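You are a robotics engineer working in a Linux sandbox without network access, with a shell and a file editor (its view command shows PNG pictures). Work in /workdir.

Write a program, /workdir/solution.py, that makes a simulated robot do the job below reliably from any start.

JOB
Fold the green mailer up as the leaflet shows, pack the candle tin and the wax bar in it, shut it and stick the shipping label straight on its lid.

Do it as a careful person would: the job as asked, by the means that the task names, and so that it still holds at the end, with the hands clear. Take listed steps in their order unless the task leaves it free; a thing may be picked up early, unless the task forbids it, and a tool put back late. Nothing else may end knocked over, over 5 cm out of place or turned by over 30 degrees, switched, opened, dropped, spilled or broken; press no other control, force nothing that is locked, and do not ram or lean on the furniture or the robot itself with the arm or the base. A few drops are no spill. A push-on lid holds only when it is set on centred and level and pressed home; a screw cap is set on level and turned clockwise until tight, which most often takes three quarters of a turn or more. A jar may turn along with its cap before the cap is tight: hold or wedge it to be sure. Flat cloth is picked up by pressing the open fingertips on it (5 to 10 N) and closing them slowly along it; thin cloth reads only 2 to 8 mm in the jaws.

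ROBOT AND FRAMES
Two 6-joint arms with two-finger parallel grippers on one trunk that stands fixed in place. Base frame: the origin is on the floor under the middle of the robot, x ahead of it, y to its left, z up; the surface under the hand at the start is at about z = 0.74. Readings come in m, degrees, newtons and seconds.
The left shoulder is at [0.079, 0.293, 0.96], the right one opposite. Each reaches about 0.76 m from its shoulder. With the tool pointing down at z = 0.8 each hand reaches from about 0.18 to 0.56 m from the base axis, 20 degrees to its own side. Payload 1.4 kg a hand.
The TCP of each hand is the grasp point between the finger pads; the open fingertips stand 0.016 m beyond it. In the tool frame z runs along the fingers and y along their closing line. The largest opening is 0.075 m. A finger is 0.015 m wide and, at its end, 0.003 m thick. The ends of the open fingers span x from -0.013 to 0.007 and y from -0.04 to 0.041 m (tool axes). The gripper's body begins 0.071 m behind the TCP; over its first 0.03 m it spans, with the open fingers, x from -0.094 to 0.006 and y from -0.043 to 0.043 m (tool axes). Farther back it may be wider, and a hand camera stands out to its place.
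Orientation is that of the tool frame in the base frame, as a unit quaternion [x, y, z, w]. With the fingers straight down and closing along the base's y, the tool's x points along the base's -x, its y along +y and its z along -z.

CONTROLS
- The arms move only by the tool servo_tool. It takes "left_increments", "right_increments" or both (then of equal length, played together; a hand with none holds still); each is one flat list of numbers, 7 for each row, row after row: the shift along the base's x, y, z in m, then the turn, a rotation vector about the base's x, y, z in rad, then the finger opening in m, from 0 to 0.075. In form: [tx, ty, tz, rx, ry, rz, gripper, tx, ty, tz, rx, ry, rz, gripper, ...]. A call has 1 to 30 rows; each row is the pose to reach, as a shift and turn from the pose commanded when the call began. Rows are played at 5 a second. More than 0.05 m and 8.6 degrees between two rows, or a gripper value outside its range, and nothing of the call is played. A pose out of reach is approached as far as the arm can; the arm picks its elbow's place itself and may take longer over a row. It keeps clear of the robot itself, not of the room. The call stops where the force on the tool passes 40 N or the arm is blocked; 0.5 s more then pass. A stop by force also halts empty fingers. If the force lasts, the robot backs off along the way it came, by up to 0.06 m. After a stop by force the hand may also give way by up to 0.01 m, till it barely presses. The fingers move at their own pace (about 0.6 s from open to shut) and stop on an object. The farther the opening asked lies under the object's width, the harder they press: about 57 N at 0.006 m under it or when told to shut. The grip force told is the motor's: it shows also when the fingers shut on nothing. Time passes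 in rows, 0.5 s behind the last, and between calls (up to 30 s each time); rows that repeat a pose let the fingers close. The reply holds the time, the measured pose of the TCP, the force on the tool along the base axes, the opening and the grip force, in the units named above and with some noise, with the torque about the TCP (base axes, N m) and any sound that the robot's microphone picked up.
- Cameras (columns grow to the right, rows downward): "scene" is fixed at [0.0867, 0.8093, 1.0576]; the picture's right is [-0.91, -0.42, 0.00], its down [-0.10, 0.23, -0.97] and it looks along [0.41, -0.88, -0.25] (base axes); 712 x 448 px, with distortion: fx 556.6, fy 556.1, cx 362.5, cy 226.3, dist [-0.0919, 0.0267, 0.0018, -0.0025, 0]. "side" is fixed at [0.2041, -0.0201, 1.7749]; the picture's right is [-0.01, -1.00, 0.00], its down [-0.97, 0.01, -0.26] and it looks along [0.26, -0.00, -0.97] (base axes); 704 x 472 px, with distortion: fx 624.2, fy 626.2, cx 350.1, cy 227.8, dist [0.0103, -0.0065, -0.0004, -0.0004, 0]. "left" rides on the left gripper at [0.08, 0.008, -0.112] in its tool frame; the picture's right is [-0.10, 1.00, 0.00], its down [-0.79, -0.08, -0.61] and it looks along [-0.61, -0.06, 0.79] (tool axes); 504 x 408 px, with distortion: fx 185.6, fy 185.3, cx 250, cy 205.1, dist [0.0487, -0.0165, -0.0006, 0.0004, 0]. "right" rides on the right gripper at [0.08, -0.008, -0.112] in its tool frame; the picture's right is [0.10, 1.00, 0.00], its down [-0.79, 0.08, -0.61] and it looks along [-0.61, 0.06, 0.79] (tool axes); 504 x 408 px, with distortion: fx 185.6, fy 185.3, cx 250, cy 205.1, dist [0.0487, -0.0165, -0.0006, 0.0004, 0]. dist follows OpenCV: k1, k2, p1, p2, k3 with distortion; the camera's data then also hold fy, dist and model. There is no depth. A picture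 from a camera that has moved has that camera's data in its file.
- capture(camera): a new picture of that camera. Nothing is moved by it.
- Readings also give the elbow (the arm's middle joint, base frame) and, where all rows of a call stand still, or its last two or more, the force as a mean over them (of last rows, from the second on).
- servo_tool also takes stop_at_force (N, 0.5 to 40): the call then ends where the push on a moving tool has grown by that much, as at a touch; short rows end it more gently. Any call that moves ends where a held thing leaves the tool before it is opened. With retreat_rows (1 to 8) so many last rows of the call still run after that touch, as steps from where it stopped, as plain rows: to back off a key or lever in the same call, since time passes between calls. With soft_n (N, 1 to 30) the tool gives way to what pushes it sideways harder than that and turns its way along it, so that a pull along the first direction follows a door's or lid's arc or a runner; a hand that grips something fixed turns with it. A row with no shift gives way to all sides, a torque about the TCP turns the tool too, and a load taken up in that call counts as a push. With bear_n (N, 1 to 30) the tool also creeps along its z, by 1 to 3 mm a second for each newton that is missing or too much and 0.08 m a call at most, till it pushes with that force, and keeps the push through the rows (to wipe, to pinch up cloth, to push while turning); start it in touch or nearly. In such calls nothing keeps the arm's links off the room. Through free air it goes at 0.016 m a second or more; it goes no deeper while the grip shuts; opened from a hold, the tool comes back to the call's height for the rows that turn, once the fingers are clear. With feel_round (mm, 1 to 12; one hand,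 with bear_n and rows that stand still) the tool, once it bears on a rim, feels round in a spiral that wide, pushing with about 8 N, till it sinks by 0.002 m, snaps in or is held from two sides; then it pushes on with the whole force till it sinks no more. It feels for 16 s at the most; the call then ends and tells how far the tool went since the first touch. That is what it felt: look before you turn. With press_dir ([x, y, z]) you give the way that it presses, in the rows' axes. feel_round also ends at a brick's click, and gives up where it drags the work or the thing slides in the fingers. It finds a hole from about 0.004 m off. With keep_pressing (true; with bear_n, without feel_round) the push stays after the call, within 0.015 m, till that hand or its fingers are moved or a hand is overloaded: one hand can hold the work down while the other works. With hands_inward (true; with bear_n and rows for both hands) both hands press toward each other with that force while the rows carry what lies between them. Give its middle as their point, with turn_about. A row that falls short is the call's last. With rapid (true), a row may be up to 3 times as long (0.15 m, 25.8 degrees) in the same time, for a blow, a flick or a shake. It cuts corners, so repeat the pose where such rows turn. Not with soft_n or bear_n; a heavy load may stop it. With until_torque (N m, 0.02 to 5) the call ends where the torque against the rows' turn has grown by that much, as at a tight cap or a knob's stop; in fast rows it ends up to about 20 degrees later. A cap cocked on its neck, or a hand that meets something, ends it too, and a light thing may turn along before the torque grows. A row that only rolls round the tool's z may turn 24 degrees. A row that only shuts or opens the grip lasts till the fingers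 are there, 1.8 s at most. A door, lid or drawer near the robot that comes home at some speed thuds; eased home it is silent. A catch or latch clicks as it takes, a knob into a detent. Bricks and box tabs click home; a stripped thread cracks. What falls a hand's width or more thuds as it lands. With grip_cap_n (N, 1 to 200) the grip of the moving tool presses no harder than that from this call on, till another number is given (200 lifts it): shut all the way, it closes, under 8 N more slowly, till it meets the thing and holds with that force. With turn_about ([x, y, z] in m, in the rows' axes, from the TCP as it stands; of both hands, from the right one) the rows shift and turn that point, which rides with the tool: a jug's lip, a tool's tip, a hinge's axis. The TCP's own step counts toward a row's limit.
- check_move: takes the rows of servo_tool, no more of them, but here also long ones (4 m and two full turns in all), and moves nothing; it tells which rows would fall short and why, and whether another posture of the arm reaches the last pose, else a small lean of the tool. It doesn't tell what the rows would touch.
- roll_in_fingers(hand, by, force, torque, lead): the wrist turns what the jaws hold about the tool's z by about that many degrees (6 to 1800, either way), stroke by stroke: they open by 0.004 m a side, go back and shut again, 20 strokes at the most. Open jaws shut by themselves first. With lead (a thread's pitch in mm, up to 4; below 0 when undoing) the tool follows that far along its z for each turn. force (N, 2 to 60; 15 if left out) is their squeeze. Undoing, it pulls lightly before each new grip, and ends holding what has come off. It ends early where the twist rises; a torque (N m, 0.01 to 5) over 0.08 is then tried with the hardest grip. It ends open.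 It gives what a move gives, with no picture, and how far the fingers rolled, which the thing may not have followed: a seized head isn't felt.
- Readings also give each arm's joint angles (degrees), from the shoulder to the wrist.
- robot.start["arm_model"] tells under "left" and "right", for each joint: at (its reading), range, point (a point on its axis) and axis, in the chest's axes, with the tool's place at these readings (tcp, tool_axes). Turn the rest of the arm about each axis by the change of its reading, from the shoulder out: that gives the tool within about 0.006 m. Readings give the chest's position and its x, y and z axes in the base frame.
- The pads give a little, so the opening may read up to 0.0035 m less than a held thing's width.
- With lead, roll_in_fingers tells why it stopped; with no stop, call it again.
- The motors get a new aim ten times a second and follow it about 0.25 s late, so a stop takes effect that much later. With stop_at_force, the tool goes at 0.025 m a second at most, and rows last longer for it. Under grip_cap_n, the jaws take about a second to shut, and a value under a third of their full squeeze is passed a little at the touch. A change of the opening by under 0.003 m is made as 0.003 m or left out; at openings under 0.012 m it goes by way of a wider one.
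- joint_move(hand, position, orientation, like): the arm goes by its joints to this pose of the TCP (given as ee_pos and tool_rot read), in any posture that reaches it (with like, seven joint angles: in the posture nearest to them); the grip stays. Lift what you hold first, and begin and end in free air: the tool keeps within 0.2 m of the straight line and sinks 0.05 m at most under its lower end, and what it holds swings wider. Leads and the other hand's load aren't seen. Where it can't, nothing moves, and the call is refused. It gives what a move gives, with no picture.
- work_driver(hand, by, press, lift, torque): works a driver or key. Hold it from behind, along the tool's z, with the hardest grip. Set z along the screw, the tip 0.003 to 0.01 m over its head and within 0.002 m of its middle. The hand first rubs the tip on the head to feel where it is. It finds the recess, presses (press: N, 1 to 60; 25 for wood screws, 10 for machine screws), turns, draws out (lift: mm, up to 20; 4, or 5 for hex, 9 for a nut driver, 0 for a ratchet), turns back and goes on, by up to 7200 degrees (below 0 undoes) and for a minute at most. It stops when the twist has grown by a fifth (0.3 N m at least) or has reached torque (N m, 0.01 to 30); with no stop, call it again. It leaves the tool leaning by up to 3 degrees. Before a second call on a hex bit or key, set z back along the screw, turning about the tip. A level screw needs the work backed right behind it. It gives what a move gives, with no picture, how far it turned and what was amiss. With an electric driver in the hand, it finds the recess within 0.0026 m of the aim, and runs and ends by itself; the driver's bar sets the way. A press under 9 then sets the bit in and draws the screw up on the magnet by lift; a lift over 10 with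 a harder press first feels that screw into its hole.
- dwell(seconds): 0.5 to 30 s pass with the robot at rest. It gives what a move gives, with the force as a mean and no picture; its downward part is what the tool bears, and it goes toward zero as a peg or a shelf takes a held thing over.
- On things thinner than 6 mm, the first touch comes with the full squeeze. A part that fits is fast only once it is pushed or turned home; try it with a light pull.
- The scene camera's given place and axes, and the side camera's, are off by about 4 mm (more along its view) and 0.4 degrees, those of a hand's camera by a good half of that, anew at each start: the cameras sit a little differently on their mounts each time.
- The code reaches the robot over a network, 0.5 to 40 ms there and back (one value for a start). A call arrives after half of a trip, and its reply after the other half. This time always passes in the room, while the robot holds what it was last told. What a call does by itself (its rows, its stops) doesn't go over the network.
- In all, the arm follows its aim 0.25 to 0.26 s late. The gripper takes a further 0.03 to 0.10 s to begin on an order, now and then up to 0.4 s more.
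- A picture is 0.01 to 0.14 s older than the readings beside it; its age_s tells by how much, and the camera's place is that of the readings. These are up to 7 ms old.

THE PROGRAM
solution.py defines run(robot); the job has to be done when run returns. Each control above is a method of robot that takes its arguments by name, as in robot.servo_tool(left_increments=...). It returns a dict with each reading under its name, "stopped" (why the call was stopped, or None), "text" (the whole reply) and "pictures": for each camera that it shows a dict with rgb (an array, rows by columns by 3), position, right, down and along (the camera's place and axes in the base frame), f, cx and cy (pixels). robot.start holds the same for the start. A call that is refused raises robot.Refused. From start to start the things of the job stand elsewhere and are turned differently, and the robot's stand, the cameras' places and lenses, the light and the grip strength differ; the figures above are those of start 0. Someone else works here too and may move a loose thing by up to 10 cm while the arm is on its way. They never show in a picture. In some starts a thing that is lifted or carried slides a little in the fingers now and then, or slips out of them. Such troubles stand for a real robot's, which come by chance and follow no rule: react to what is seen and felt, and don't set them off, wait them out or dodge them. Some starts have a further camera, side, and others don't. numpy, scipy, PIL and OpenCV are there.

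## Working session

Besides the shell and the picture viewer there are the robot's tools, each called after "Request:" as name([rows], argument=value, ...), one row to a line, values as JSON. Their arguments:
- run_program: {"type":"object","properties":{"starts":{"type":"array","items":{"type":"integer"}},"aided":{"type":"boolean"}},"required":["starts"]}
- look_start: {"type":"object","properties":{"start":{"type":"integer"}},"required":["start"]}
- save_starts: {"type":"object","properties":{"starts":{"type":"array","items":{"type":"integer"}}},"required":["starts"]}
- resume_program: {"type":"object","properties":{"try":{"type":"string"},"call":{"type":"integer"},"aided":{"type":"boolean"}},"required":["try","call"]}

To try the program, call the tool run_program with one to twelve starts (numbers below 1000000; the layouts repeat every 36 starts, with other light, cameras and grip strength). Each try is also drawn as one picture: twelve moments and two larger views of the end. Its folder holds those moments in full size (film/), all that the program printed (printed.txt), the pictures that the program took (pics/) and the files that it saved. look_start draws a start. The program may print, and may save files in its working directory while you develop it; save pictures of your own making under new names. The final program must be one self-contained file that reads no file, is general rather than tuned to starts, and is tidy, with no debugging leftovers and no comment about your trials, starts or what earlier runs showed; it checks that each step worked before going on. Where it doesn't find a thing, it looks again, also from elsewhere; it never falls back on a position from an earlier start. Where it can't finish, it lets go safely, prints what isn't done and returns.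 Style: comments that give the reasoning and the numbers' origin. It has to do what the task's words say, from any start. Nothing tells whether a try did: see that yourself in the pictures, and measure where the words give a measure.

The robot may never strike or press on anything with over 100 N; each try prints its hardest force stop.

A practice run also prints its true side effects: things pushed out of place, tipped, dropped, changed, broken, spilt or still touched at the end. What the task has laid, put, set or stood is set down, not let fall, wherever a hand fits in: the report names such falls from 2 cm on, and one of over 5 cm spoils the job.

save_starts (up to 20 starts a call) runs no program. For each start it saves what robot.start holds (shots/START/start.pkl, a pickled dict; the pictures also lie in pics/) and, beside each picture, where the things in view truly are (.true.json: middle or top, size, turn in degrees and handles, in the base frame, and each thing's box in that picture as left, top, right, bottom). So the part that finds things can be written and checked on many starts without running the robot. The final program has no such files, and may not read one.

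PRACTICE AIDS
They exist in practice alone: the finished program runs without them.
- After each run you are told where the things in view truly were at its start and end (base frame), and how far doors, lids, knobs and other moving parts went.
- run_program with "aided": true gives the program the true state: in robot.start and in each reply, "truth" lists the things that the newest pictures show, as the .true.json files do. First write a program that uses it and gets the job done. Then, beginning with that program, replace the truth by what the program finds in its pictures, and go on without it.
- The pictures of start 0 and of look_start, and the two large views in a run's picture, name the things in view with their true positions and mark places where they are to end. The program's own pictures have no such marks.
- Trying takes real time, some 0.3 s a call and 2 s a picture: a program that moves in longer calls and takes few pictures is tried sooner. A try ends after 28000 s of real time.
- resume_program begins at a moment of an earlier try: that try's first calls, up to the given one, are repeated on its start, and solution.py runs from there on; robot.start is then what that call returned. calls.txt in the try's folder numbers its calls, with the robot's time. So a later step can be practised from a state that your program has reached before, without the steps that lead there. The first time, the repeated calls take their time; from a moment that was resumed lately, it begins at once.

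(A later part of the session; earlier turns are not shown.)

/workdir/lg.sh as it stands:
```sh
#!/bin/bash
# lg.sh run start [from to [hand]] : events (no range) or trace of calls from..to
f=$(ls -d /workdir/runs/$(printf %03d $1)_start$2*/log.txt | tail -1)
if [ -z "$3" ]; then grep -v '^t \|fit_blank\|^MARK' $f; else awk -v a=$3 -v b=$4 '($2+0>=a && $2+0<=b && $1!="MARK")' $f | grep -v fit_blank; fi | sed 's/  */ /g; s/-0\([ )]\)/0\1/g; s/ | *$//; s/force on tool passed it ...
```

```bash
cd /workdir; CUT=175 ./lg.sh 100 11 325 548 | sed -E 's/~\([^)]*\)//g; s/[LR][fb]e=[0-9]+//g' | awk '/raise_outer|see |latch:290|EXTRA|FAILED/ || ($1>528 && $1<545) {print}' | grep -v "raise_outer.*[0-9]$\|fold_ear" | cut -c1-150 | head -44; for s in 5 9 12 13 15 16 17 18 27; do grep "latch:289" runs/100_start$s/log.txt | grep " R(" | awk '{n++; l=$0} END {print n, l}' | sed -E 's/~\([^)]*\)//g; s/t [0-9]+ latch:289//'; done
```

```text
325 raise_outer:243 L(-47 55 154)F(-1 -1 -3)g2 R(-13 -268 25)F(0 1 2)g2 | (378 32 112 1 1)
326 raise_outer:243 L(-48 57 161)F(-4 2 -2)g2 R(4 -198 23)F(3 -2 -3)g2 | (369 -33 120 0 -2)
327 raise_outer:243 L(-46 55 123)F(-1 1 1)g2 R(-3 -186 21)F(3 -2 -2)g2 | Rin=5 Rtop=5 Rout=8 (372 -26 78 3 0)
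328 raise_outer:243 L(-45 54 88)F(-1 2 1)g2 R(-1 -168 23)F(5 -3 -2)g2 | Rtop=13 Rin=12 Rout=20 (369 -23 44 3 0)
329 raise_outer:243 L(-48 54 63)F(-2 2 1)g2 R(-5 -149 26)F(5 -3 -2)g2 | Rout=34 (375 -28 20 2 -1)
330 raise_outer:243 L(-50 54 54)F(1 1 1)g2 R(-14 -130 37)F(3 -2 -3)g2 | Rtop=10 Rout=45 Rin=9  (384 -35 14 1 -1)
331 raise_outer:243 L(-49 55 52)F(0 1 1)g2 R(-15 -113 49)F(2 -1 -2)g2 | Rtop=4 Rout=61  Rin=4 
332 raise_outer:243 L(-49 55 52)F(-3 3 2)g2 R(-14 -98 53)F(1 -3 -2)g2 | Rtop=1 Rout=85  Rin=1  (381 -33 12 1 0)
334 raise_outer:248 L(-49 54 49)F(-1 2 2)g2 r(-13 -99 52)F(0 -1 -3)g2 | (380 -32 8 1 0)
336 raise_outer:248 L(-49 54 44)F(0 1 2)g2 r(-13 -99 53)F(0 -2 -2)g2 | (380 -32 2 2 0)
366 latch:290 l(-47 54 41)F(0 1 12)g2 R(-10 -87 10)F(0 0 -1)g18 | Rin=105
377 latch:290 l(-47 54 41)F(0 0 10)g2 R(-11 -88 11)F(-1 -2 -2)g18 | Rin=106
388 latch:290 l(-48 54 41)F(1 0 9)g2 R(-10 -86 9)F(-2 0 -1)g18 | Rin=104
 FAILED 388 the right tab did not click ('latch', 294)
 see 397 follow:41 419 F=80/90 B=56/46 /89? Rout=-0/90 Rtop=0/75 Rin=0/104 err(5 3 -2 1 -4 0) 
 see 408 follow:41 472 /89? Rout=-0/90 Rtop=0/75 Rin=0/104 err(1 1 -1 0 0 0) 
409 raise_outer:241 L(-49 55 154)F(0 0 -3)g2 R(-12 -270 79)F(0 0 2)g4 | (376 31 112 2 1)
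411 raise_outer:243 L(-47 56 156)F(-3 2 -1)g2 R(4 -200 25)F(2 -1 1)g4 | (370 -35 116 1 -1)
412 raise_outer:243 L(-46 56 122)F(0 0 2)g2 R(-8 -179 21)F(2 -2 -2)g4 | (375 -35 80 1 0)
413 raise_outer:243 L(-47 55 88)F(-1 0 2)g2 R(-9 -160 21)F(3 -1 -3)g4 | (377 -34 46 1 0)
414 raise_outer:243 L(-48 55 62)F(0 0 1)g2 R(-7 -150 27)F(3 -1 -3)g4 | (377 -32 20 2 0)
415 raise_outer:243 L(-48 55 51)F(-1 0 1)g2 R(-10 -133 37)F(3 -2 -3)g4 | (380 -35 10 1 0)
418 raise_outer:248 L(-48 55 47)F(-2 1 1)g2 r(-10 -99 55)F(1 -1 -1)g4 | (379 -34 6 1 0)
419 raise_outer:248 L(-48 55 46)F(0 1 2)g2 r(-9 -99 55)F(0 -1 -2)g4 | (378 -34 4 1 0)
422 raise_outer:248 L(-48 55 41)F(0 0 2)g2 r(-10 -98 55)F(1 0 -2)g4 | (379 -35 0 1 0)
446 latch:290 l(-48 53 41)F(-1 1 12)g2 R(-9 -92 12)F(-3 -1 0)g18 | Rin=101
457 latch:290 l(-48 54 41)F(-1 0 9)g2 R(-12 -88 9)F(-2 -1 -2)g18
468 latch:290 l(-49 54 41)F(0 0 7)g2 R(-10 -86 9)F(2 0 -3)g18
 FAILED 468 the right tab did not click ('latch', 294)
 see 477 follow:41 458 F=79/90 B=58/46 /89? Rout=-0/90 Rtop=0/79 Rin=0/100 err(5 4 -2 0 -4 0) 
 see 488 follow:41 474 /89? Rout=-0/90 Rtop=0/79 Rin=0/100 err(0 2 -1 0 0 -1) 
489 raise_outer:241 L(-49 55 152)F(0 0 -3)g2 R(-16 -269 79)F(0 1 2)g2 | (379 28 110 2 1)
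491 raise_outer:243 L(-49 56 159)F(-3 2 -1)g2 R(6 -199 25)F(0 0 1)g2 | (369 -36 118 1 -2)
492 raise_outer:243 L(-48 55 120)F(1 -1 1)g2 R(-4 -183 21)F(3 -2 -2)g2 | (376 -33 78 1 -1)
493 raise_outer:243 L(-47 55 88)F(1 0 2)g2 R(-8 -162 22)F(3 -1 -3)g2 | (375 -32 46 2 0)
494 raise_outer:243 L(-48 55 60)F(-1 0 2)g2 R(-8 -151 26)F(4 0 -1)g2 | (376 -31 18 2 0)
495 raise_outer:243 L(-48 56 51)F(0 -1 2)g2 R(-10 -136 37)F(3 -2 -2)g2 | (379 -35 10 1 0)
498 raise_outer:248 L(-50 54 49)F(-1 1 1)g2 r(-13 -96 54)F(0 0 -3)g2 | (380 -35 8 1 0)
500 raise_outer:248 L(-50 53 44)F(-1 1 0)g2 r(-13 -96 54)F(1 0 -3)g2 | (380 -35 2 1 0)
503 raise_outer:248 L(-50 55 41)F(-3 4 3)g2 r(-13 -95 53)F(2 -1 -2)g2 | (382 -38 0 0 0)
 EXTRA 520 latch:289 {'heard': 'click'}
521 latch:290 l(-50 53 41)F(-2 4 14)g2 R(-12 -92 24)F(0 0 -2)g18
 see 528 follow:41 490 err(0 0 -1 0 -1 0) 
529 stand_back:348 l(-51 54 41)F(2 -2 2)g2 R(186 -177 104)F(-4 3 0)g4
7  l(-48 55 40)F(1 -1 5)g2 R(-9 -91 19)F(2 -3 29)g9 | 
4  l(-48 55 41)F(-1 0 9)g3 R(-7 -87 20)F(-0 1 12)g10 | Rin=100 Rtop=80 Rbe=90
3  l(-56 49 39)F(-0 -1 9)g2 R(-15 -91 22)F(2 1 10)g10 | Rin=100 Rtop=81
6  l(-47 51 44)F(0 -1 10)g2 R(-8 -92 21)F(1 -2 26)g9 | Rin=100 Rtop=80
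4  l(-47 51 42)F(0 -0 12)g3 R(-7 -90 17)F(1 0 7)g10 | Rin=100 Rtop=80
14  l(-45 51 42)F(0 -2 7)g3 R(-8 -91 23)F(2 -1 28)g9 | Rin=101 Rtop=79
1  l(-48 52 40)F(-2 2 9)g3 R(-6 -86 25)F(-1 -1 8)g9 | Rtop=80
5  l(-48 56 42)F(-1 1 9)g2 R(-8 -87 22)F(-1 -1 20)g9 | 
3  l(-41 54 43)F(-0 1 10)g3 R(-0 -87 20)F(0 -1 12)g10 | Rin=101 Rtop=80
```

```bash
cd /workdir; wc -l src/*.py; cat src/a_model.py
```

```text
  245 src/a_model.py
  373 src/b_see.py
  241 src/c_move.py
  352 src/d_layout.py
  389 src/e_fold.py
   63 src/f_pack.py
  178 src/g_shut.py
  134 src/h_label.py
 1975 total
"""Fold the green mailer, pack it, shut it and label it.

Lengths are in mm and angles in degrees, except at the robot's interface.  The box frame has
its origin under the middle of the floor panel, u towards the lid, v to the left, z up.
"""
import re
from collections import namedtuple
from contextlib import suppress
from functools import cached_property

import cv2
import numpy as np
from scipy.ndimage import binary_opening, distance_transform_edt, map_coordinates
from scipy.spatial.transform import Rotation

L, R = "left", "right"
SIGN = {L: 1, R: -1}
OTHER = {L: R, R: L}
X, Y, Z = np.eye(3)
TABLE = 740.0


class Trouble(Exception):
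    """A step did not work."""


def require(condition, otherwise):
    if not condition:
        raise Trouble(otherwise)


def attempt(step, recover, tries=4):
    """Do a step; where it fails, put things in order and do it again."""
    for left in range(tries - 1, -1, -1):
        try:
            if left < tries - 1:
                recover()
            return step()
        except Trouble as trouble:
            failed(trouble)  #dbg
            if not left:
                raise


def vec(*a):
    return np.array(a, float)


def unit(a):
    return a / (np.linalg.norm(a, axis=-1, keepdims=True) + 1e-12)


def sin(a):
    return np.sin(np.radians(a))


def cos(a):
    return np.cos(np.radians(a))


def wrap(angle):
    return (angle + 180) % 360 - 180


def heading(way):
    return np.degrees(np.arctan2(way[1], way[0]))


def rot(v):
    """Matrix of a rotation vector in degrees."""
    return cv2.Rodrigues(np.radians(v))[0]


def rotvec(m):
    return np.degrees(Rotation.from_matrix(m).as_rotvec())


# ------------------------------------------------------------------------------ the blank

def blank_panels():
    """(name, parent, point on the crease, direction away from it, outline) of each panel.

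    The outlines were measured in rectified hand-camera pictures of the flat blank.
    """
    def whole(half):
        return half + [(u, -v) for u, v in half[::-1]]

    panels = [
        ("floor", None, (0, 0), (1, 0), whole([(46.5, 93), (-46.5, 93)])),
        ("front", "floor", (-46.5, 0), (-1, 0),
         whole([(-46.5, 90), (-109.5, 90), (-109.5, 11), (-101, 7), (-98.5, 0.1)])),
        ("back", "floor", (46.5, 0), (1, 0), whole([(109.5, 90), (46.5, 90)])),
        ("lid", "back", (109.5, 0), (1, 0), whole([(199, 82.5), (109.5, 82.5)])),
        ("tuck", "lid", (199, 0), (1, 0),
         whole([(255, 57), (253.5, 64.7), (249, 71), (242.7, 75.5), (235, 77), (199, 77)])),
    ]
    ear = [(106, 90), (106, 108), (91, 132), (52, 132), (50, 128), (50, 90)]
    wing = [(191, 82.5), (173, 136), (148, 136), (136, 127), (125, 115), (116, 100), (111, 82.5)]
    for side, s in SIGN.items():
        for name, parent, v0, outline in (
                ("front ear", "front", 90, [(-u, v) for u, v in ear[::-1]]),
                ("back ear", "back", 90, ear),
                ("wing", "lid", 82.5, wing),
                ("outer", "floor", 93, [(48, 93), (48, 156), (-48, 156), (-48, 93)]),
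                ("top", side + " outer", 156, [(44, 156), (44, 163), (-44, 163), (-44, 156)]),
                ("inner", side + " top", 163, [(44, 163), (41.5, 224), (-41.5, 224), (-44, 163)])):
            panels.append((f"{side} {name}", parent, (0, s * v0), (0, s),
                           [(u, s * v) for u, v in outline[::s]]))
    return panels


PANELS = blank_panels()
PANEL = {p[0]: k for k, p in enumerate(PANELS)}
HALF_CARD = 1.5
CHART_ZERO = 260


def blank_chart():
    """The flat blank as a picture of panel numbers, a pixel a mm, -1 where there is no card."""
    chart = np.full((2 * CHART_ZERO, 2 * CHART_ZERO), -1, np.int16)
    for k, panel in enumerate(PANELS):
        corners = np.round((np.array(panel[4])[:, ::-1] + CHART_ZERO) * 16).astype(np.int32)
        cv2.fillPoly(chart, [corners], k, shift=4)
    return chart


def blank_rim(spacing=4.0):
    """Points along the panels' borders: panel number, place and outward direction."""
    rim = []
    for k, panel in enumerate(PANELS):
        corners = np.c_[panel[4], np.zeros(len(panel[4]))]
        for a, b in zip(corners, np.roll(corners, -1, 0)):
            n = int(np.linalg.norm(b - a) / spacing)
            rim += [(k, a + (b - a) * (i + 1) / (n + 1), np.cross(unit(b - a), Z))
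                    for i in range(n if n > 1 else 0)]
    return [np.array(column) for column in zip(*rim)]


CHART = blank_chart()
RIM_PANEL, RIM, RIM_OUT = blank_rim()


def panel_poses(box, creases):
    """Rotation and shift that take each panel from the flat blank into the base frame."""
    turn = rot(box[5] * Z) @ rot(vec(box[3], box[4], 0))
    turns, shifts = [turn], [box[:3] + HALF_CARD * turn[:, 2]]
    for (_, parent, point, (du, dv), _), angle in zip(PANELS[1:], creases):
        k, point = PANEL[parent], vec(*point, 0)
        turns.append(turns[k] @ rot(angle * vec(dv, -du, 0)))
        shifts.append(shifts[k] + (turns[k] - turns[-1]) @ point)
    return np.array(turns), np.array(shifts)


def meets_card(eye, rays, poses):
    """Which of these lines of sight meet the card."""
    hit = np.zeros(len(rays), bool)
    for k, (turn, shift) in enumerate(zip(*poses)):
        start, way = (eye - shift) @ turn, rays @ turn
        for face in (-HALF_CARD, HALF_CARD):
            far = (face - start[2]) / (way[:, 2] + 1e-12)
            uv = start[:2] + far[:, None] * way[:, :2] + CHART_ZERO + 0.5
            uv = np.clip(uv, 0, 2 * CHART_ZERO - 1).astype(int)
            hit |= (far > 0) & (CHART[uv[:, 0], uv[:, 1]] == k)
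    return hit


# ------------------------------------------------------------------------------ the arms

TIP, CAMERA = vec(0, 0, 16), vec(90, 0, -122)
RAILS = np.array([(x, y, -70) for x in (-20, -90) for y in (-78, 78)])  # the ends of the jaws' guides

REACH = 508  # from shoulder to wrist, 8 short of the straight arm


def shoulder(hand):
    return vec(60, 300 * SIGN[hand], 960)


def joint_axes(hand, place, turn):
    """Axes of the six joints and a point on each, with the tool at this pose.

    The link lengths are those of the robot's arm model; the elbow is always up.
    """
    wrist = place + turn @ vec(-44, 0, -166.6)
    out = unit((wrist - shoulder(hand)) * vec(1, 1, 0))
    across = np.cross(Z, out)
    down = unit(turn[:, 2] - (turn[:, 2] @ across) * across)
    upper, lower = shoulder(hand) + 20 * out, wrist - 74 * down
    span = np.linalg.norm(lower - upper)
    bend = np.arccos(np.clip((264 ** 2 + span ** 2 - 252.2 ** 2) / (2 * 264 * span), -1, 1))
    elbow = upper + 264 * rot(-np.degrees(bend) * across) @ unit(lower - upper)
    axes = [Z, across, across, across, np.cross(down, across), turn[:, 2]]
    return np.array(axes), np.array([shoulder(hand), upper, elbow, lower, wrist, wrist])


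def leeway(hand, way):
    """Least room, in degrees or mm, that a pose leaves to the joints' stops and the robot's body.

    The arm's length counts half, as a little more lean makes up for it.
    """
    def angle(a, b, axis):
        return np.degrees(np.arctan2(np.cross(a, b) @ axis, a @ b))

    axes, (_, upper, elbow, lower, wrist, _) = joint_axes(hand, way.place, way.turn)
    parts = np.vstack([way.place + RAILS @ way.turn.T, way.place + way.turn @ CAMERA - 10 * X,
                       wrist - 35 * (X + Z), lower - 35 * (X + Z)])
    return min((REACH - np.linalg.norm(lower - upper)) / 2,
               88 - abs(angle(lower - elbow, wrist - lower, axes[3]) - 13.8),
               88 - abs(angle(wrist - lower, axes[5], axes[4])),
               118 - abs(angle(-axes[4], way.turn[:, 0], axes[5])),
               np.maximum(parts[:, 0] - 152, parts[:, 2] - 920).min())


def in_reach(hand, place, turn):
    """This pose, leant towards the shoulder about the fingertips as far as the arm's length demands."""
    tip = place + turn @ TIP
    for _ in range(15):
        _, (_, upper, _, lower, _, _) = joint_axes(hand, place, turn)
        if np.linalg.norm(lower - upper) < REACH:
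            break
        turn = rot(unit(np.cross(lower - tip, upper - tip))) @ turn
        place = tip - turn @ TIP
    return place, turn


def bent(axes, points, errors):
    """Rotation and shift of the hand when the joints are off by these errors."""
    turn, shift = np.eye(3), np.zeros(3)
    for axis, point, error in list(zip(axes, points, errors))[::-1]:
        step = rot(axis * error)
        turn, shift = step @ turn, step @ (shift - point) + point
    return turn, shift


def strain(axes, points, tip, force):
    """By how much the soft joints lag their command when the fingertips push with this force."""
    stiffness = vec(4, 3.5, 2.5, 0.35, 0.3, 0.16)  # N m a degree, from the readings under load
    return np.cross(axes, tip - points) @ force / 1000 / stiffness


def overshot(hand, place, turn, force):
    """The command that makes the fingertips push with this force at this pose."""
    axes, points = joint_axes(hand, place, turn)
    extra, shift = bent(axes, points, strain(axes, points, place + turn @ TIP, force))
    return extra @ place + shift, extra @ turn
```

```bash
cd /workdir; cat src/c_move.py src/d_layout.py
```

```text
# ------------------------------------------------------------------------------ moving

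# TCP, orientation, opening, and the force in N that the fingertips push with there.
Way = namedtuple("Way", "place turn gap load")
MOST_TRIM = vec(12, 12, 10, 4, 4, 4)


def tool(hand, side=0, ahead=0, twist=0):
    """Orientation of a hand that points down, its wrist leaning to its own side and back.

    With twist 0 the jaws close along v and the fingers' broad backs face the lid; with twist 90
    they close along u and the backs face the other hand.
    """
    s = SIGN[hand]
    return rot(-ahead * Y) @ rot(-s * side * X) @ rot(-s * twist * Z) @ np.diag([-1.0, 1, -1])


class Frame:
    """A level frame on the table: where the box is, or where it is to be."""

    def __init__(self, x, y, yaw=0.0, lift=0.0):
        self.origin, self.yaw, self.turn = vec(x, y, TABLE + lift), yaw, rot(yaw * Z)
        self.u, self.v = self.turn[:, 0], self.turn[:, 1]

    def at(self, u, v, z=0):
        return self.origin + self.turn @ vec(u, v, z)

    def place(self, points):
        return self.origin + points @ self.turn.T

    def local(self, point):
        return (point - self.origin) @ self.turn

    def shifted(self, u=0, v=0, z=0):
        x, y, height = self.at(u, v, z)
        return Frame(x, y, self.yaw, height - TABLE)

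    def pose(self, point, turn, gap, part=TIP, load=(0, 0, 0)):
        """Waypoint that has this part of the tool at this point."""
        return Way(self.at(*point) - self.turn @ turn @ part, self.turn @ turn, gap,
                   self.turn @ vec(*load))


class Rig:
    """The robot's controls, in true poses."""

    def __init__(self, robot):
        self.robot = robot
        self.read, self.force, self.width, self.holds = {}, {}, {}, {}
        self.clicks, self.trim = 0, {hand: np.zeros(6) for hand in SIGN}
        self.note(robot.start)
        self.belief = Belief(self.read)
        self.aim = {hand: (*self.read[hand], self.width[hand]) for hand in SIGN}
        self.goal = {hand: Way(*self.aim[hand], np.zeros(3)) for hand in SIGN}
        self.fixed = [name for name in robot.start["pictures"] if name not in SIGN]

    def note(self, reply):
        self.reply = reply
        self.clicks += "click" in str(reply.get("heard"))
        for hand in SIGN:
            self.read[hand] = (1000 * vec(*reply[hand + "_ee_pos"]),
                               Rotation.from_quat(reply[hand + "_tool_rot"]).as_matrix())
            self.force[hand] = vec(*reply[hand + "_force"])
            self.width[hand] = 1000 * reply[hand + "_finger_gap"]

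    def point(self, hand, part=TIP):
        """Where this part of the tool truly is."""
        place, turn = self.belief.true_pose(hand, *self.read[hand], self.goal[hand].load)
        return place + turn @ part

    def box(self):
        return Frame(self.belief["x"], self.belief["y"], self.belief["yaw"])

    def play(self, ways, step=30.0, **options):
        """Take the hands through these waypoints, as read, together."""
        rows, legs = {hand: [self.aim[hand]] for hand in ways}, []
        for leg, goals in enumerate(zip(*ways.values())):
            self.goal.update(zip(ways, goals))
            moves = {}
            for hand, goal in zip(ways, goals):
                place, turn = overshot(hand, goal.place, goal.turn, goal.load)
                if hand not in self.holds:
                    place, turn = in_reach(hand, place, turn)
                last = rows[hand][-1]
                moves[hand] = place - last[0], rotvec(turn @ last[1].T), goal.gap - last[2]
            count = 1 + int(max(max(np.linalg.norm(shift) / step, np.linalg.norm(turn) / 7)
                                for shift, turn, _ in moves.values()))
            legs += [leg] * count
            for hand, (shift, turn, opening) in moves.items():
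                place, first, gap = rows[hand][-1]
                rows[hand] += [(place + f * shift, rot(f * turn) @ first, gap + f * opening)
                               for f in np.arange(1, count + 1) / count]
        for done in range(0, len(legs), 30):
            row, short = self.send({hand: rows[hand][1 + done:31 + done] for hand in ways}, options)
            if row:
                rest = {hand: ways[hand][legs[min(done + row, len(legs)) - 1]:] for hand in ways}
                if not short:  # the stop has relaxed the idle hand too
                    self.play({hand: [self.goal[hand]] for hand in SIGN if hand not in ways})
                elif done + row == 1:  # this waypoint cannot be got any nearer
                    rest = {hand: way[1:] or way * (hand not in short) for hand, way in rest.items()}
                return self.play({hand: way for hand, way in rest.items() if way}, step, **options)

    def send(self, rows, options):
        """Play up to 30 (place, turn, opening) rows.

        Where the call ends early without harm, tells in which row, and which hands fell short.
        """
        increments = {}
        for hand in rows:
            place, turn, _ = self.aim[hand]
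            increments[hand + "_increments"] = [
                float(x) for row in rows[hand]
                for x in (*(row[0] - place) / 1000, *np.radians(rotvec(row[1] @ turn.T)),
                          np.clip(row[2] / 1000, 0, 0.075))]
        try:
            self.note(self.robot.servo_tool(**increments, **options))
        except self.robot.Refused as refusal:
            raise Trouble(f"a move was refused ({refusal})") from refusal
        stop = self.reply["stopped"]
        short = dict(re.findall(r"(\w+) hand out of reach.*?row (\d+)", self.reply["text"]))
        last = min(map(int, short.values()), default=0)
        self.aim.update({hand: rows[hand][last - 1] for hand in rows})
        trace(*rows)  #dbg
        if stop:  # both arms now take their measured pose for their command
            self.aim = {hand: (*self.read[hand], self.aim[hand][2]) for hand in SIGN}
            freed = re.search(r"row (\d+) \((\w+) hand\): the held thing left", stop)
            if freed and freed[2] not in self.holds:  # card that was only caught between the jaws
                return int(freed[1]), {}
            self.goal = {hand: Way(*self.aim[hand], np.zeros(3)) for hand in SIGN}
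            raise Trouble(f"the arm was stopped ({stop})")
        for hand in short:
            self.rebase(hand)
        return last, short

    def rebase(self, hand):
        """A hand that fell short has an unknown command; a joint move to where it is gives it a known one."""
        place, turn = self.read[hand]
        self.aim[hand] = place, turn, self.aim[hand][2]
        with suppress(self.robot.Refused):
            self.note(self.robot.joint_move(
                hand=hand, position=list(place / 1000), orientation=list(Rotation.from_matrix(turn).as_quat()),
                like=self.reply[hand + "_joint angles"]))

    def as_read(self, hand, way):
        return Way(*self.belief.read_pose(hand, way.place, way.turn, way.load), way.gap, way.load)

    def lag(self, hand, aim):
        return np.r_[aim.place - self.read[hand][0], rotvec(aim.turn @ self.read[hand][1].T)]

    def move(self, ways, **options):
        """Take the hands through these true waypoints: {hand: [Way, ...]}."""
        self.play({hand: [self.as_read(hand, way) for way in ways[hand]] for hand in ways}, **options)
        for hand in ways:
            free = hand not in self.holds and not self.goal[hand].load.any()
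            self.trim[hand] = (0.7 * free * self.lag(hand, self.goal[hand])).clip(-MOST_TRIM, MOST_TRIM)

    def nudge(self, hand, shift=0.0, **changes):
        """Go on from the last waypoint by this shift, or with another gap or load."""
        goal = self.goal[hand]
        self.play({hand: [goal._replace(place=goal.place + shift, **changes)]})

    def shut(self, hand, force):
        """Only shut the fingers; such a row lasts till they have stopped."""
        self.goal[hand] = self.goal[hand]._replace(gap=0)
        self.send({hand: [(*self.aim[hand][:2], 0)]}, {"grip_cap_n": force})

    def track(self, ways, gain=0.6, **options):
        """Like move, but each waypoint makes up for part of the lag at the one before.

        Friction and weight leave the tool up to 10 mm behind.  Only for light pushes.
        """
        for step in zip(*ways.values()):
            aims = {hand: self.as_read(hand, way) for hand, way in zip(ways, step)}
            self.play({hand: [aim._replace(place=aim.place + self.trim[hand][:3],
                                           turn=rot(self.trim[hand][3:]) @ aim.turn)]
                       for hand, aim in aims.items()}, **options)
            for hand, aim in aims.items():
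                self.trim[hand] = (self.trim[hand] + gain * self.lag(hand, aim)).clip(-MOST_TRIM, MOST_TRIM)

    def settle(self, goals, rounds=2):
        """Go to these poses in free air, and make up for the lag."""
        self.track({hand: [way] * (1 + rounds) for hand, way in goals.items()}, 0.8)

    def press(self, hand, force, step=1.5, most=21):
        """Lower a hand in small steps till it touches, then press down with this force."""
        for _ in range(int(most / step)):
            self.nudge(hand, -step * Z)
            if self.force[hand][2] > 6.5:  # going down through free air reads 2 to 4 N
                place, turn = self.read[hand]
                return self.play({hand: [Way(place, turn, self.goal[hand].gap, -force * Z)]})
        raise Trouble(f"the {hand} hand found nothing to press on")

    def slide(self, ways, force):
        """Take pressing fingertips along level ways, as read, so that they keep reading this force."""
        trim = {hand: np.zeros(3) for hand in ways}
        for step in zip(*ways.values()):
            self.play({hand: [way._replace(place=way.place + trim[hand])] for hand, way in zip(ways, step)}, 10)
            for hand, way in zip(ways, step):
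                lag = 0.5 * (way.place - self.read[hand][0])
                trim[hand] = (trim[hand] + (*lag[:2], np.clip((self.force[hand][2] - force) / 8, -1.5, 2))).clip(-18, 18)

    def leave(self, hand, gap=26, by=55):
        """Open a hand and draw it back along its fingers."""
        self.nudge(hand, load=0 * Z, gap=gap)
        self.nudge(hand, -by * self.goal[hand].turn[:, 2])

    def retire(self, *hands):
        """Let go, back out along the fingers, and wait high up beside the box."""
        for hand in hands:
            self.holds.pop(hand, None)
            with suppress(Trouble):
                gap = np.clip(self.width[hand] + 16, 45 * (self.goal[hand].gap == 0), 75)
                self.leave(hand, gap, 40 * (self.point(hand)[2] < TABLE + 200))
        for hand in hands:
            self.nudge(hand, max(0, TABLE + 160 - self.point(hand)[2]) * Z)
        self.move({hand: [Frame(330, np.clip(self.belief["y"], -50, 100) + SIGN[hand] * 200).pose(
            (0, 0, 180), tool(hand, 15, 5), 30)] for hand in hands})

    def picture(self, camera):
        pic = Picture(camera, self.robot.capture(camera=camera)["pictures"][camera])
        if camera in SIGN:
            self.belief.take_in(pic, *self.read[camera], self.goal[camera].load)
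        else:
            self.belief.take_in(pic)
        return pic

    def look(self, *cameras, slid=0.0, doubt=()):
        """Fit the box in new pictures.

        It may have slid by so many mm since the last ones, or been moved if no hand holds it, and
        the creases in doubt may be at any angle.
        """
        self.belief.loosen("box", vec(slid, slid, 0, 0, 0, slid / 3))
        pics = [self.picture(camera) for camera in cameras]
        if pics:
            self.belief.seek(pics)
            self.belief.choose(pics, doubt)
            self.belief.fit(pics)
        return pics


# ------------------------------------------------------------------------------ making room

SHUT = 3  # opening at which the fingers act as one without squeezing each other
PACKING = 37  # lean at which the hand, flaring out behind the fingertips, fits between wall and lid
MIDDLE = (35, 0)  # of the smallest circle round the blank; its radius is 235
RADIUS = {TIN: 27, WAX: 43}
WIDTH = {TIN: 54, WAX: 40}
YAWS = {TIN: [0], WAX: range(-90, 90, 12), LABEL: range(-72, 73, 12), SHEET: range(-24, 25, 6)}
LEAST_SCORE = {TIN: 0.05, WAX: 0.12, LABEL: 0.3, SHEET: 0.3}  # clear views score 0.35, 0.7, 0.75, 0.75


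def patches(*rectangles):
    """Points that cover these (u from, u to, v from, v to) rectangles."""
    return np.vstack([level_grid(np.linspace(a, b, 2 + (b - a) // 12), np.linspace(c, d, 2 + (d - c) // 12),
                                 0).reshape(-1, 3) for a, b, c, d in rectangles])


# For each stage: the room that the card and the hands take below the feeder's top; the x that suits
# the arms best; how far beyond the table's edge the middle of the floor has to be; the yaws that the
# box may have; and the poses (hand, fingertips, lean and twist) that come nearest to the arms' limits.
Stage = namedtuple("Stage", "room x past_edge yaws poses")
BODY = (-112, 120, -137, 137)
BLANK = [(-112, 200, -137, 137), (200, 257, -78, 78), (-49, 49, -228, 228)]
FEEDER = [(-11, 99, -54, 54), (-35, 0, -20, 20)]  # and the label's overhang, from the label's middle
DISC = patches((-235, 235, -235, 235))
STAGES = {
    "turn": Stage(DISC[np.linalg.norm(DISC, axis=1) < 237] + vec(*MIDDLE, 0), 430, 90, [0],
                  [(L, (35, -60, 0), (10, 25, 30)), (R, (35, 60, 0), (10, 25, 30))]),
    "flat": Stage(patches(*BLANK, (-110, 77, -280, 0)), 385, 92, [5],
                  [(R, (-79, -134, 14), (45, 4, -3)), (R, (-43, -97, 42), (45, -20, -20)), (L, (0, 25, 30), (32, 0, 30))]),
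    "back": Stage(patches(*BLANK, (110, 255, 50, 230), (-110, 20, -265, 0)), 360, 56, [-5, 0, 5],
                  [(R, (116, -46, 117), (37, -7, 91)), (R, (-60, -45, 33), (38, 22, 90)), (L, (155, 50, 20), (45, 0, 45))]),
    L: Stage(patches(BODY, (-60, 110, -290, 340), (-140, 170, 245, 310)), 380, 60, [-10, -5, 0, 5],
             [(L, (79, 150, 7), (42, 0, 0)), (L, (-81, 93, 86), (38, 22, 90)), (R, (-73, -74, 74), (38, 22, 90)),
              (L, (-74, 150, 21), (28, 18, -60))]),
    "ear": Stage(patches(BODY, (-49, 49, -228, 0), (50, 173, -315, -150)), 370, 50, [-25, -20, -15, -10, -5, 0],
                 [(R, (79, -150, 7), (42, 0, 0)), (R, (15, -130, 90), (42, 25, 0)), (L, (-60, 58, 33), (38, 22, 90))]),
    R: Stage(patches(BODY, (-60, 100, -330, 0), (-144, 20, -315, -150)), 375, 60, [-15, -10, -5, 0],
             [(R, (-5, -90, 101), (-2, 0, 0)), (R, (-74, -150, 21), (28, 18, -60)), (L, (-81, 93, 86), (38, 22, 90)),
              (R, (-5, -205, 28), (45, 0, 0))]),
    "stand": Stage(patches(BODY, (35, 173, -270, -125)), 360, 55, [-25, -20, -15, -10, -5, 0],
                   [(R, (181, -120, 103), (55, 10, 0)), (R, (177, -62, 106), (55, 10, 0)), (L, (-45, 55, 33), (38, 0, 90))]),
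    "shut": Stage(patches((-112, 62, -125, 210)), 445, 60, [-15, -10, -5, 0],
< truncated lines 287-320 >
...:
            self.belief.fit(group)
        for pic in pics:
            pic.turn, pic.eye = self.belief.camera_pose(pic, self.belief.x)
        return True

    def locate(self, thing, pics, near=None, within=130):
        """The frame of a thing, on the whole table or near this frame; None if it is not seen."""
        origin, half = (near.origin, (within, within)) if near else (vec(500, 0, TABLE), (300, 640))
        score, x, y, yaw = match(pics, thing, origin, np.eye(3), half, 3, YAWS[thing])
        saw(thing, score, origin + (x, y, 0), yaw)  #dbg
        if score < LEAST_SCORE[thing]:
            return None
        origin = origin + (x, y, 0)
        yaws = [0] if thing == TIN else yaw + np.arange(-8, 8.1)
        _, x, y, yaw = match(pics, thing, origin, np.eye(3), (6, 6), 1, yaws)
        saw(thing, None, origin + (x, y, 0), yaw)  #dbg
        return Frame(origin[0] + x, origin[1] + y, yaw, origin[2] - TABLE)

    def survey(self):
        """Find the blank, the things and the free table.  What one view hides, another shows."""
        pics = []
        for views, (x, y) in enumerate(((330, 130), (300, 330), (400, 230), (280, 200)), 1):
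            new = self.look_round(x, y)
            pics += new * self.fit_blank(new)
            if views > 1 and pics:
                self.spots = {thing: self.locate(thing, pics) for thing in (TIN, WAX, LABEL)}
                if all(self.spots.values()):
                    return self.map_table(pics)
        raise Trouble("not all of the things can be seen")

    def map_table(self, pics):
        """Distance to what must not be touched.  Table that no camera has seen counts as taken."""
        self.edge = table_edge(pics)
        free = np.max([from_above(pic, pic.colours["wood"]) for pic in pics], 0) > 0.5
        free |= (distance_map(self.box().place(patches(*BLANK))) < 12) | (MAP_X < self.edge + 20)[:, None]
        for thing in (TIN, WAX):
            free |= distance_map(self.spots[thing].origin) < RADIUS[thing] + 15
        taken = binary_opening(~free, np.ones((4, 4)))
        taken |= distance_map(self.spots[LABEL].place(patches(*FEEDER))) < 9
        self.clear = MAP_CELL * (distance_transform_edt(~taken) - distance_transform_edt(taken))

    def place_for(self, stage, last):
        """The place for a stage: in reach, clear of the rest, and near the one before."""
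        loose = np.min([distance_map(self.spots[thing].origin) - RADIUS[thing] for thing in (TIN, WAX)], 0)
        x, y, _ = level_grid(np.arange(340, 481, 5), np.arange(-60, 201, 10), 0).reshape(-1, 3).T
        choices = []
        for yaw in stage.yaws:
            room = np.c_[x, y, x][:, None] + stage.room @ rot(yaw * Z).T
            crowding = (20 - self.clear[cells(room)].min(1)).clip(0)
            pushing = (10 - loose[cells(room[:, stage.room[:, 1] < 240])].min(1)).clip(0, 15)
            overhang = (self.edge + stage.past_edge + abs(yaw) - x).clip(0)
            cost = (abs(x - stage.x) + 0.3 * abs(y - last.origin[1]) + 0.002 * y ** 2 + 1.5 * abs(yaw)
                    + 0.3 * crowding ** 2 + 3 * pushing + 2 * overhang ** 2)
            choices += zip(cost, x, y, [yaw] * len(x))
        least, best = np.inf, None
        for cost, *place in sorted(choices):
            if cost > least:
                break
            f = Frame(*place)
            cost += sum(0.6 * max(0, 8 - leeway(hand, f.pose(point, tool(hand, *angles), 0))) ** 2
                        for hand, point, angles in stage.poses)
            if cost < least:
                least, best = cost, f
        return best

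    def plan(self):
        self.places, last = {}, self.box()
        for name, stage in STAGES.items():
            if name != "turn" or abs(wrap(last.yaw)) > 50:
                last = self.places[name] = self.place_for(stage, last)
        self.map_work()

    def map_work(self):
        """Distance to the ground that the card will sweep.  The hands pass over the small things."""
        swept, last = [], self.box()
        for stage, place in self.places.items():
            room = STAGES[stage].room
            swept.append(place.place(room[room[:, 1] < 240]))
            room = patches(*BLANK) if stage in ("turn", "flat", "back", L) else patches(BODY)
            for share in np.linspace(0.2, 1, 5):
                x, y, _ = last.origin + share * (place.origin - last.origin)
                swept.append(Frame(x, y, last.yaw + (stage != "turn") * share * wrap(place.yaw - last.yaw)).place(room))
            last = place
        self.work = distance_map(np.vstack(swept))

    def at_thing(self, spot, z, gap, lean=PACKING):
        return spot.pose((0, 0, z), tool(L, 0, lean), gap)

    def grip_for(self, thing, spot, packing=True):
        """(frame, lean) with which the left hand can take a thing up at this spot, or None.

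        For packing the lean is given, and the jaws must be square to the wax.  Just to move it,
        they may be askew by less than the angle of friction.
        """
        other, standing = TIN if thing == WAX else WAX, packing or self.belief["back"] > 20

        def room(frame, lean):
            low = self.at_thing(frame, 9, 75, lean)
            camera, jaws = low.place + low.turn @ CAMERA, frame.place(patches((-6, 12, -42, 42)))
            parts = np.vstack([jaws] + [camera * vec(1, 1, 0) + TABLE * Z] * (lean > 40))
            return min(leeway(L, low), leeway(L, self.at_thing(frame, 100, 75, lean)),
                       self.places["shut"].local(camera)[1] - 165 if standing else 99,
                       self.clear[cells(jaws)].min(), self.clear[cells(camera)] + 25,
                       np.linalg.norm(parts - self.spots[other].origin, axis=1).min() - RADIUS[other])

        skews = [0] if packing else range(-32, 33, 8)
        turns = ([(spot.yaw + end + skew, abs(skew)) for end in (0, 180) for skew in skews] if thing == WAX
                 else [(yaw, 0) for yaw in range(-90, 91, 15)])
        grips = [(Frame(*spot.origin[:2], wrap(yaw)), lean, skew + abs(wrap(yaw)) / 10 + lean / 5)
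                 for yaw, skew in turns for lean in ([PACKING] if packing else (20, 33, 45))]
        best = max(grips, key=lambda grip: 8 * min(room(*grip[:2]), 10) - grip[2])[:2]
        return best if room(*best) > (4 if packing else -5) else None

    def parking_for(self, thing):
        """The nearest free place, out of the card's way, from where a thing can be packed."""
        start, other = self.spots[thing].origin, TIN if thing == WAX else WAX
        places = level_grid(np.arange(max(350, self.edge + 55), 600, 8), np.arange(180, 560, 8), TABLE).reshape(-1, 3)
        short = [RADIUS[thing] + 35 - self.clear[cells(places)], RADIUS[thing] + 25 - self.work[cells(places)],
                 115 - np.linalg.norm(places - self.spots[other].origin, axis=1),
                 RADIUS[thing] + 15 - distance_map(self.box().place(patches(*BLANK)))[cells(places)]]
        cost = np.linalg.norm(places - start, axis=1) + 8 * np.clip(short, 0, None).sum(0) + (places[:, 0] - 500).clip(0)
        for x, y, _ in places[np.argsort(cost)]:
            if self.grip_for(thing, Frame(x + 15, y - 15)):
                return Frame(x, y)
        raise Trouble(f"there is no free place for the {thing}")

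    def search(self, thing, near=None):
        for x, y in ((300, 330), (400, 250), (280, 200)):
            spot = self.locate(thing, self.look_round(x, y), near)
            if spot:
                return spot
        raise Trouble(f"the {thing} cannot be seen")

    def find_below(self, thing, frame, lean):
        """Hover over a thing and find it anew, as it may have been moved; tells if it is still there."""
        self.move({L: [self.at_thing(frame, z, 75, lean) for z in (110, 70)]})
        was, pics = self.spots[thing], [self.picture(L)]
        spot = self.locate(thing, pics, was, 24) or self.locate(thing, pics + [*map(self.picture, self.fixed)], was)
        if not spot:
            self.nudge(L, 100 * Z)
            spot = self.search(thing)
        self.spots[thing] = spot
        return np.linalg.norm(spot.origin - was.origin) < 18 and abs(wrap(2 * (spot.yaw - was.yaw))) < 30

    def has(self, thing):
        """Askew, the wax reads wider than it is."""
        return -5 < self.width[L] - WIDTH[thing] < (14 if thing == WAX else 5)

    def take_up(self, thing, frame, lean):
        """Grip a thing with the left hand and lift it a little; tells if it was still there."""
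        was = self.spots[thing]
        if not self.find_below(thing, frame, lean):
            return False
        frame = Frame(*self.spots[thing].origin[:2], frame.yaw + wrap(2 * (self.spots[thing].yaw - was.yaw)) / 2)
        self.track({L: [self.at_thing(frame, z, 75, lean) for z in (45, 40, 25, 11, 10)]})
        self.shut(L, 20)
        require(self.has(thing), f"the fingers missed the {thing}")
        self.holds[L] = thing
        self.track({L: [self.at_thing(frame, z, 0, lean) for z in (22, 40)]})
        require(self.has(thing), f"the {thing} slipped")
        return True

    def shove(self, thing):
        """Set a thing down where it is out of the way and handy."""
        grip = self.grip_for(thing, self.spots[thing], packing=False)
        require(grip, f"the {thing} is out of reach")
        if self.take_up(thing, *grip):
            goal, lean = self.parking_for(thing), grip[1]
            self.move({L: [self.at_thing(goal, 42, 0, lean)]})
            self.track({L: [self.at_thing(goal, z, 0, lean) for z in (30, 18, 10)]})
            del self.holds[L]
            self.nudge(L, gap=75)
            self.spots[thing] = goal
            self.nudge(L, 45 * Z)
            self.find_below(thing, goal, lean)

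    def clear_the_way(self):
        """Move the tin and the wax if the card would meet them or the hand could not pack them."""
        for _ in range(6):
            amiss = [thing for thing in (TIN, WAX) if not self.grip_for(thing, self.spots[thing])
                     or self.work[cells(self.spots[thing].origin)] < RADIUS[thing] + 5]
            if amiss:
                self.shove(max(amiss, key=lambda thing: bool(self.grip_for(thing, self.spots[thing], False))))

    def fingertip(self, hand, points, z):
        """A fingertip over the first of these points, leaning just enough to reach them all.

        A leaning finger that is pushed tip first tends to jam.
        """
        out = max((points - shoulder(hand)) * vec(1, 1, 0), key=np.linalg.norm)
        lean = np.interp(np.linalg.norm(out), (430, 640), (0, 42)) * np.cross(unit(out), Z)
        return Frame(*points[0][:2]).pose((0, 0, z), rot(lean) @ tool(hand, 10, 0, 30), SHUT)

    def track_of(self, spot, shift, turn):
        """Where a spot of the blank is at the start, the middle and the end of a stroke."""
        middle = self.box().at(*MIDDLE)
        return np.array([middle + share * shift + rot(share * turn * Z) @ (self.box().at(*spot) - middle)
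                         for share in (0, 0.5, 1)])

    def finger_spots(self, shift, turn):
        """Two spots on the blank, far apart and abreast, that stay in reach and over the table."""
        def cost(spots):
            tracks = {hand: self.track_of(spots[hand], shift, turn) for hand in SIGN}
            room = min(min(leeway(hand, self.fingertip(hand, track[::way], 0)), track[:, 0].min() - self.edge - 10)
                       for hand, track in tracks.items() for way in (1, -1))
            return abs(heading(tracks[L][1] - tracks[R][1]) - 90) + 2 * max(0, 10 - room)

        pairs = [((0, 125), (0, -125)), ((78, 108), (-78, -108)), ((-78, 108), (78, -108)), ((-82, 0), (155, 0))]
        return min((dict(zip(SIGN, pair[::way])) for pair in pairs for way in (1, -1)), key=cost)

    def stroke(self, shift, turn):
        """Slide and turn the flat blank with two fingertips."""
        def finger(hand, z):
            return self.fingertip(hand, self.track_of(spots[hand], shift, turn), z)

        was, spots = self.box(), self.finger_spots(shift, turn)
        high = max(self.point(hand)[2] for hand in SIGN) > TABLE + 90
        self.move({hand: [finger(hand, z) for z in (120, 45)[not high:]] for hand in SIGN})
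        self.belief.loosen("box", vec(2, 2, 0, 0, 0, 1))
        self.fit_blank([self.picture(camera) for camera in (*self.fixed, L, R)])
        if np.linalg.norm(self.box().origin - was.origin) > 20:
            return
        self.settle({hand: finger(hand, 9) for hand in SIGN}, 1)
        for hand in SIGN:
            self.press(hand, 6)
        middle, ways = self.box().at(*MIDDLE), {}
        steps = 2 + int((np.linalg.norm(shift) + 2.5 * abs(turn)) / 20)
        for hand in SIGN:
            start, arm, ways[hand] = self.goal[hand], self.point(hand) - middle, []
            for share in np.minimum(np.arange(1, steps + 2) / steps, 1):
                swung = rot(share * turn * Z) @ arm
                ways[hand].append(start._replace(place=start.place + share * shift + swung - arm, load=start.load
                                                 + 4 * unit(shift + np.radians(turn) * np.cross(Z, swung))))
        self.slide(ways, 11)
        self.play({hand: [Way(*self.read[hand], SHUT, 0 * Z)] for hand in SIGN})
        self.play({hand: [self.goal[hand]._replace(place=self.goal[hand].place + 40 * Z)] for hand in SIGN})
        yaw = wrap(self.belief["yaw"] + turn)
        origin = middle + shift - rot(yaw * Z) @ vec(*MIDDLE, 0)
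        self.belief.expect("box", (*origin, 0, 0, yaw), (8, 8, 0.3, 0.2, 0.2, 3))
        self.fit_blank([self.picture(camera) for camera in (*self.fixed, L, R)])

    def drag(self, middle, yaw, near):
        """Bring the middle of the blank within `near` mm of a point, and turn it to this yaw."""
        for _ in range(8):
            shift, turn = middle - self.box().at(*MIDDLE), wrap(yaw - self.belief["yaw"])
            if np.linalg.norm(shift) < near and abs(turn) < near / 2.5:
                return
            self.stroke(shift * vec(1, 1, 0), np.clip(turn, -50, 50))
        raise Trouble("the blank could not be slid into place")

    def find_blank_again(self):
        self.retire(L, R)
        self.fit_blank([self.picture(camera) for camera in (*self.fixed, L, R)])

    def place_blank(self, near=12):
        flat = self.places["flat"]
        self.drag(flat.at(*MIDDLE), flat.yaw, near)

    def turn_blank(self):
        """Turn a blank that lies the wrong way round, where there is room for it to swing."""
        if abs(wrap(self.belief["yaw"])) > 50 and "turn" in self.places:
            middle = self.places["turn"].at(*MIDDLE)
            self.drag(middle, self.belief["yaw"], 25)
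            self.drag(middle, 0, 50)

    def lay_out(self):
        self.survey()
        self.plan()
        planned()  #dbg
        attempt(self.clear_the_way, self.find_blank_again)
        mark()  #dbg
        attempt(self.turn_blank, self.find_blank_again)
        attempt(self.place_blank, self.find_blank_again)
```

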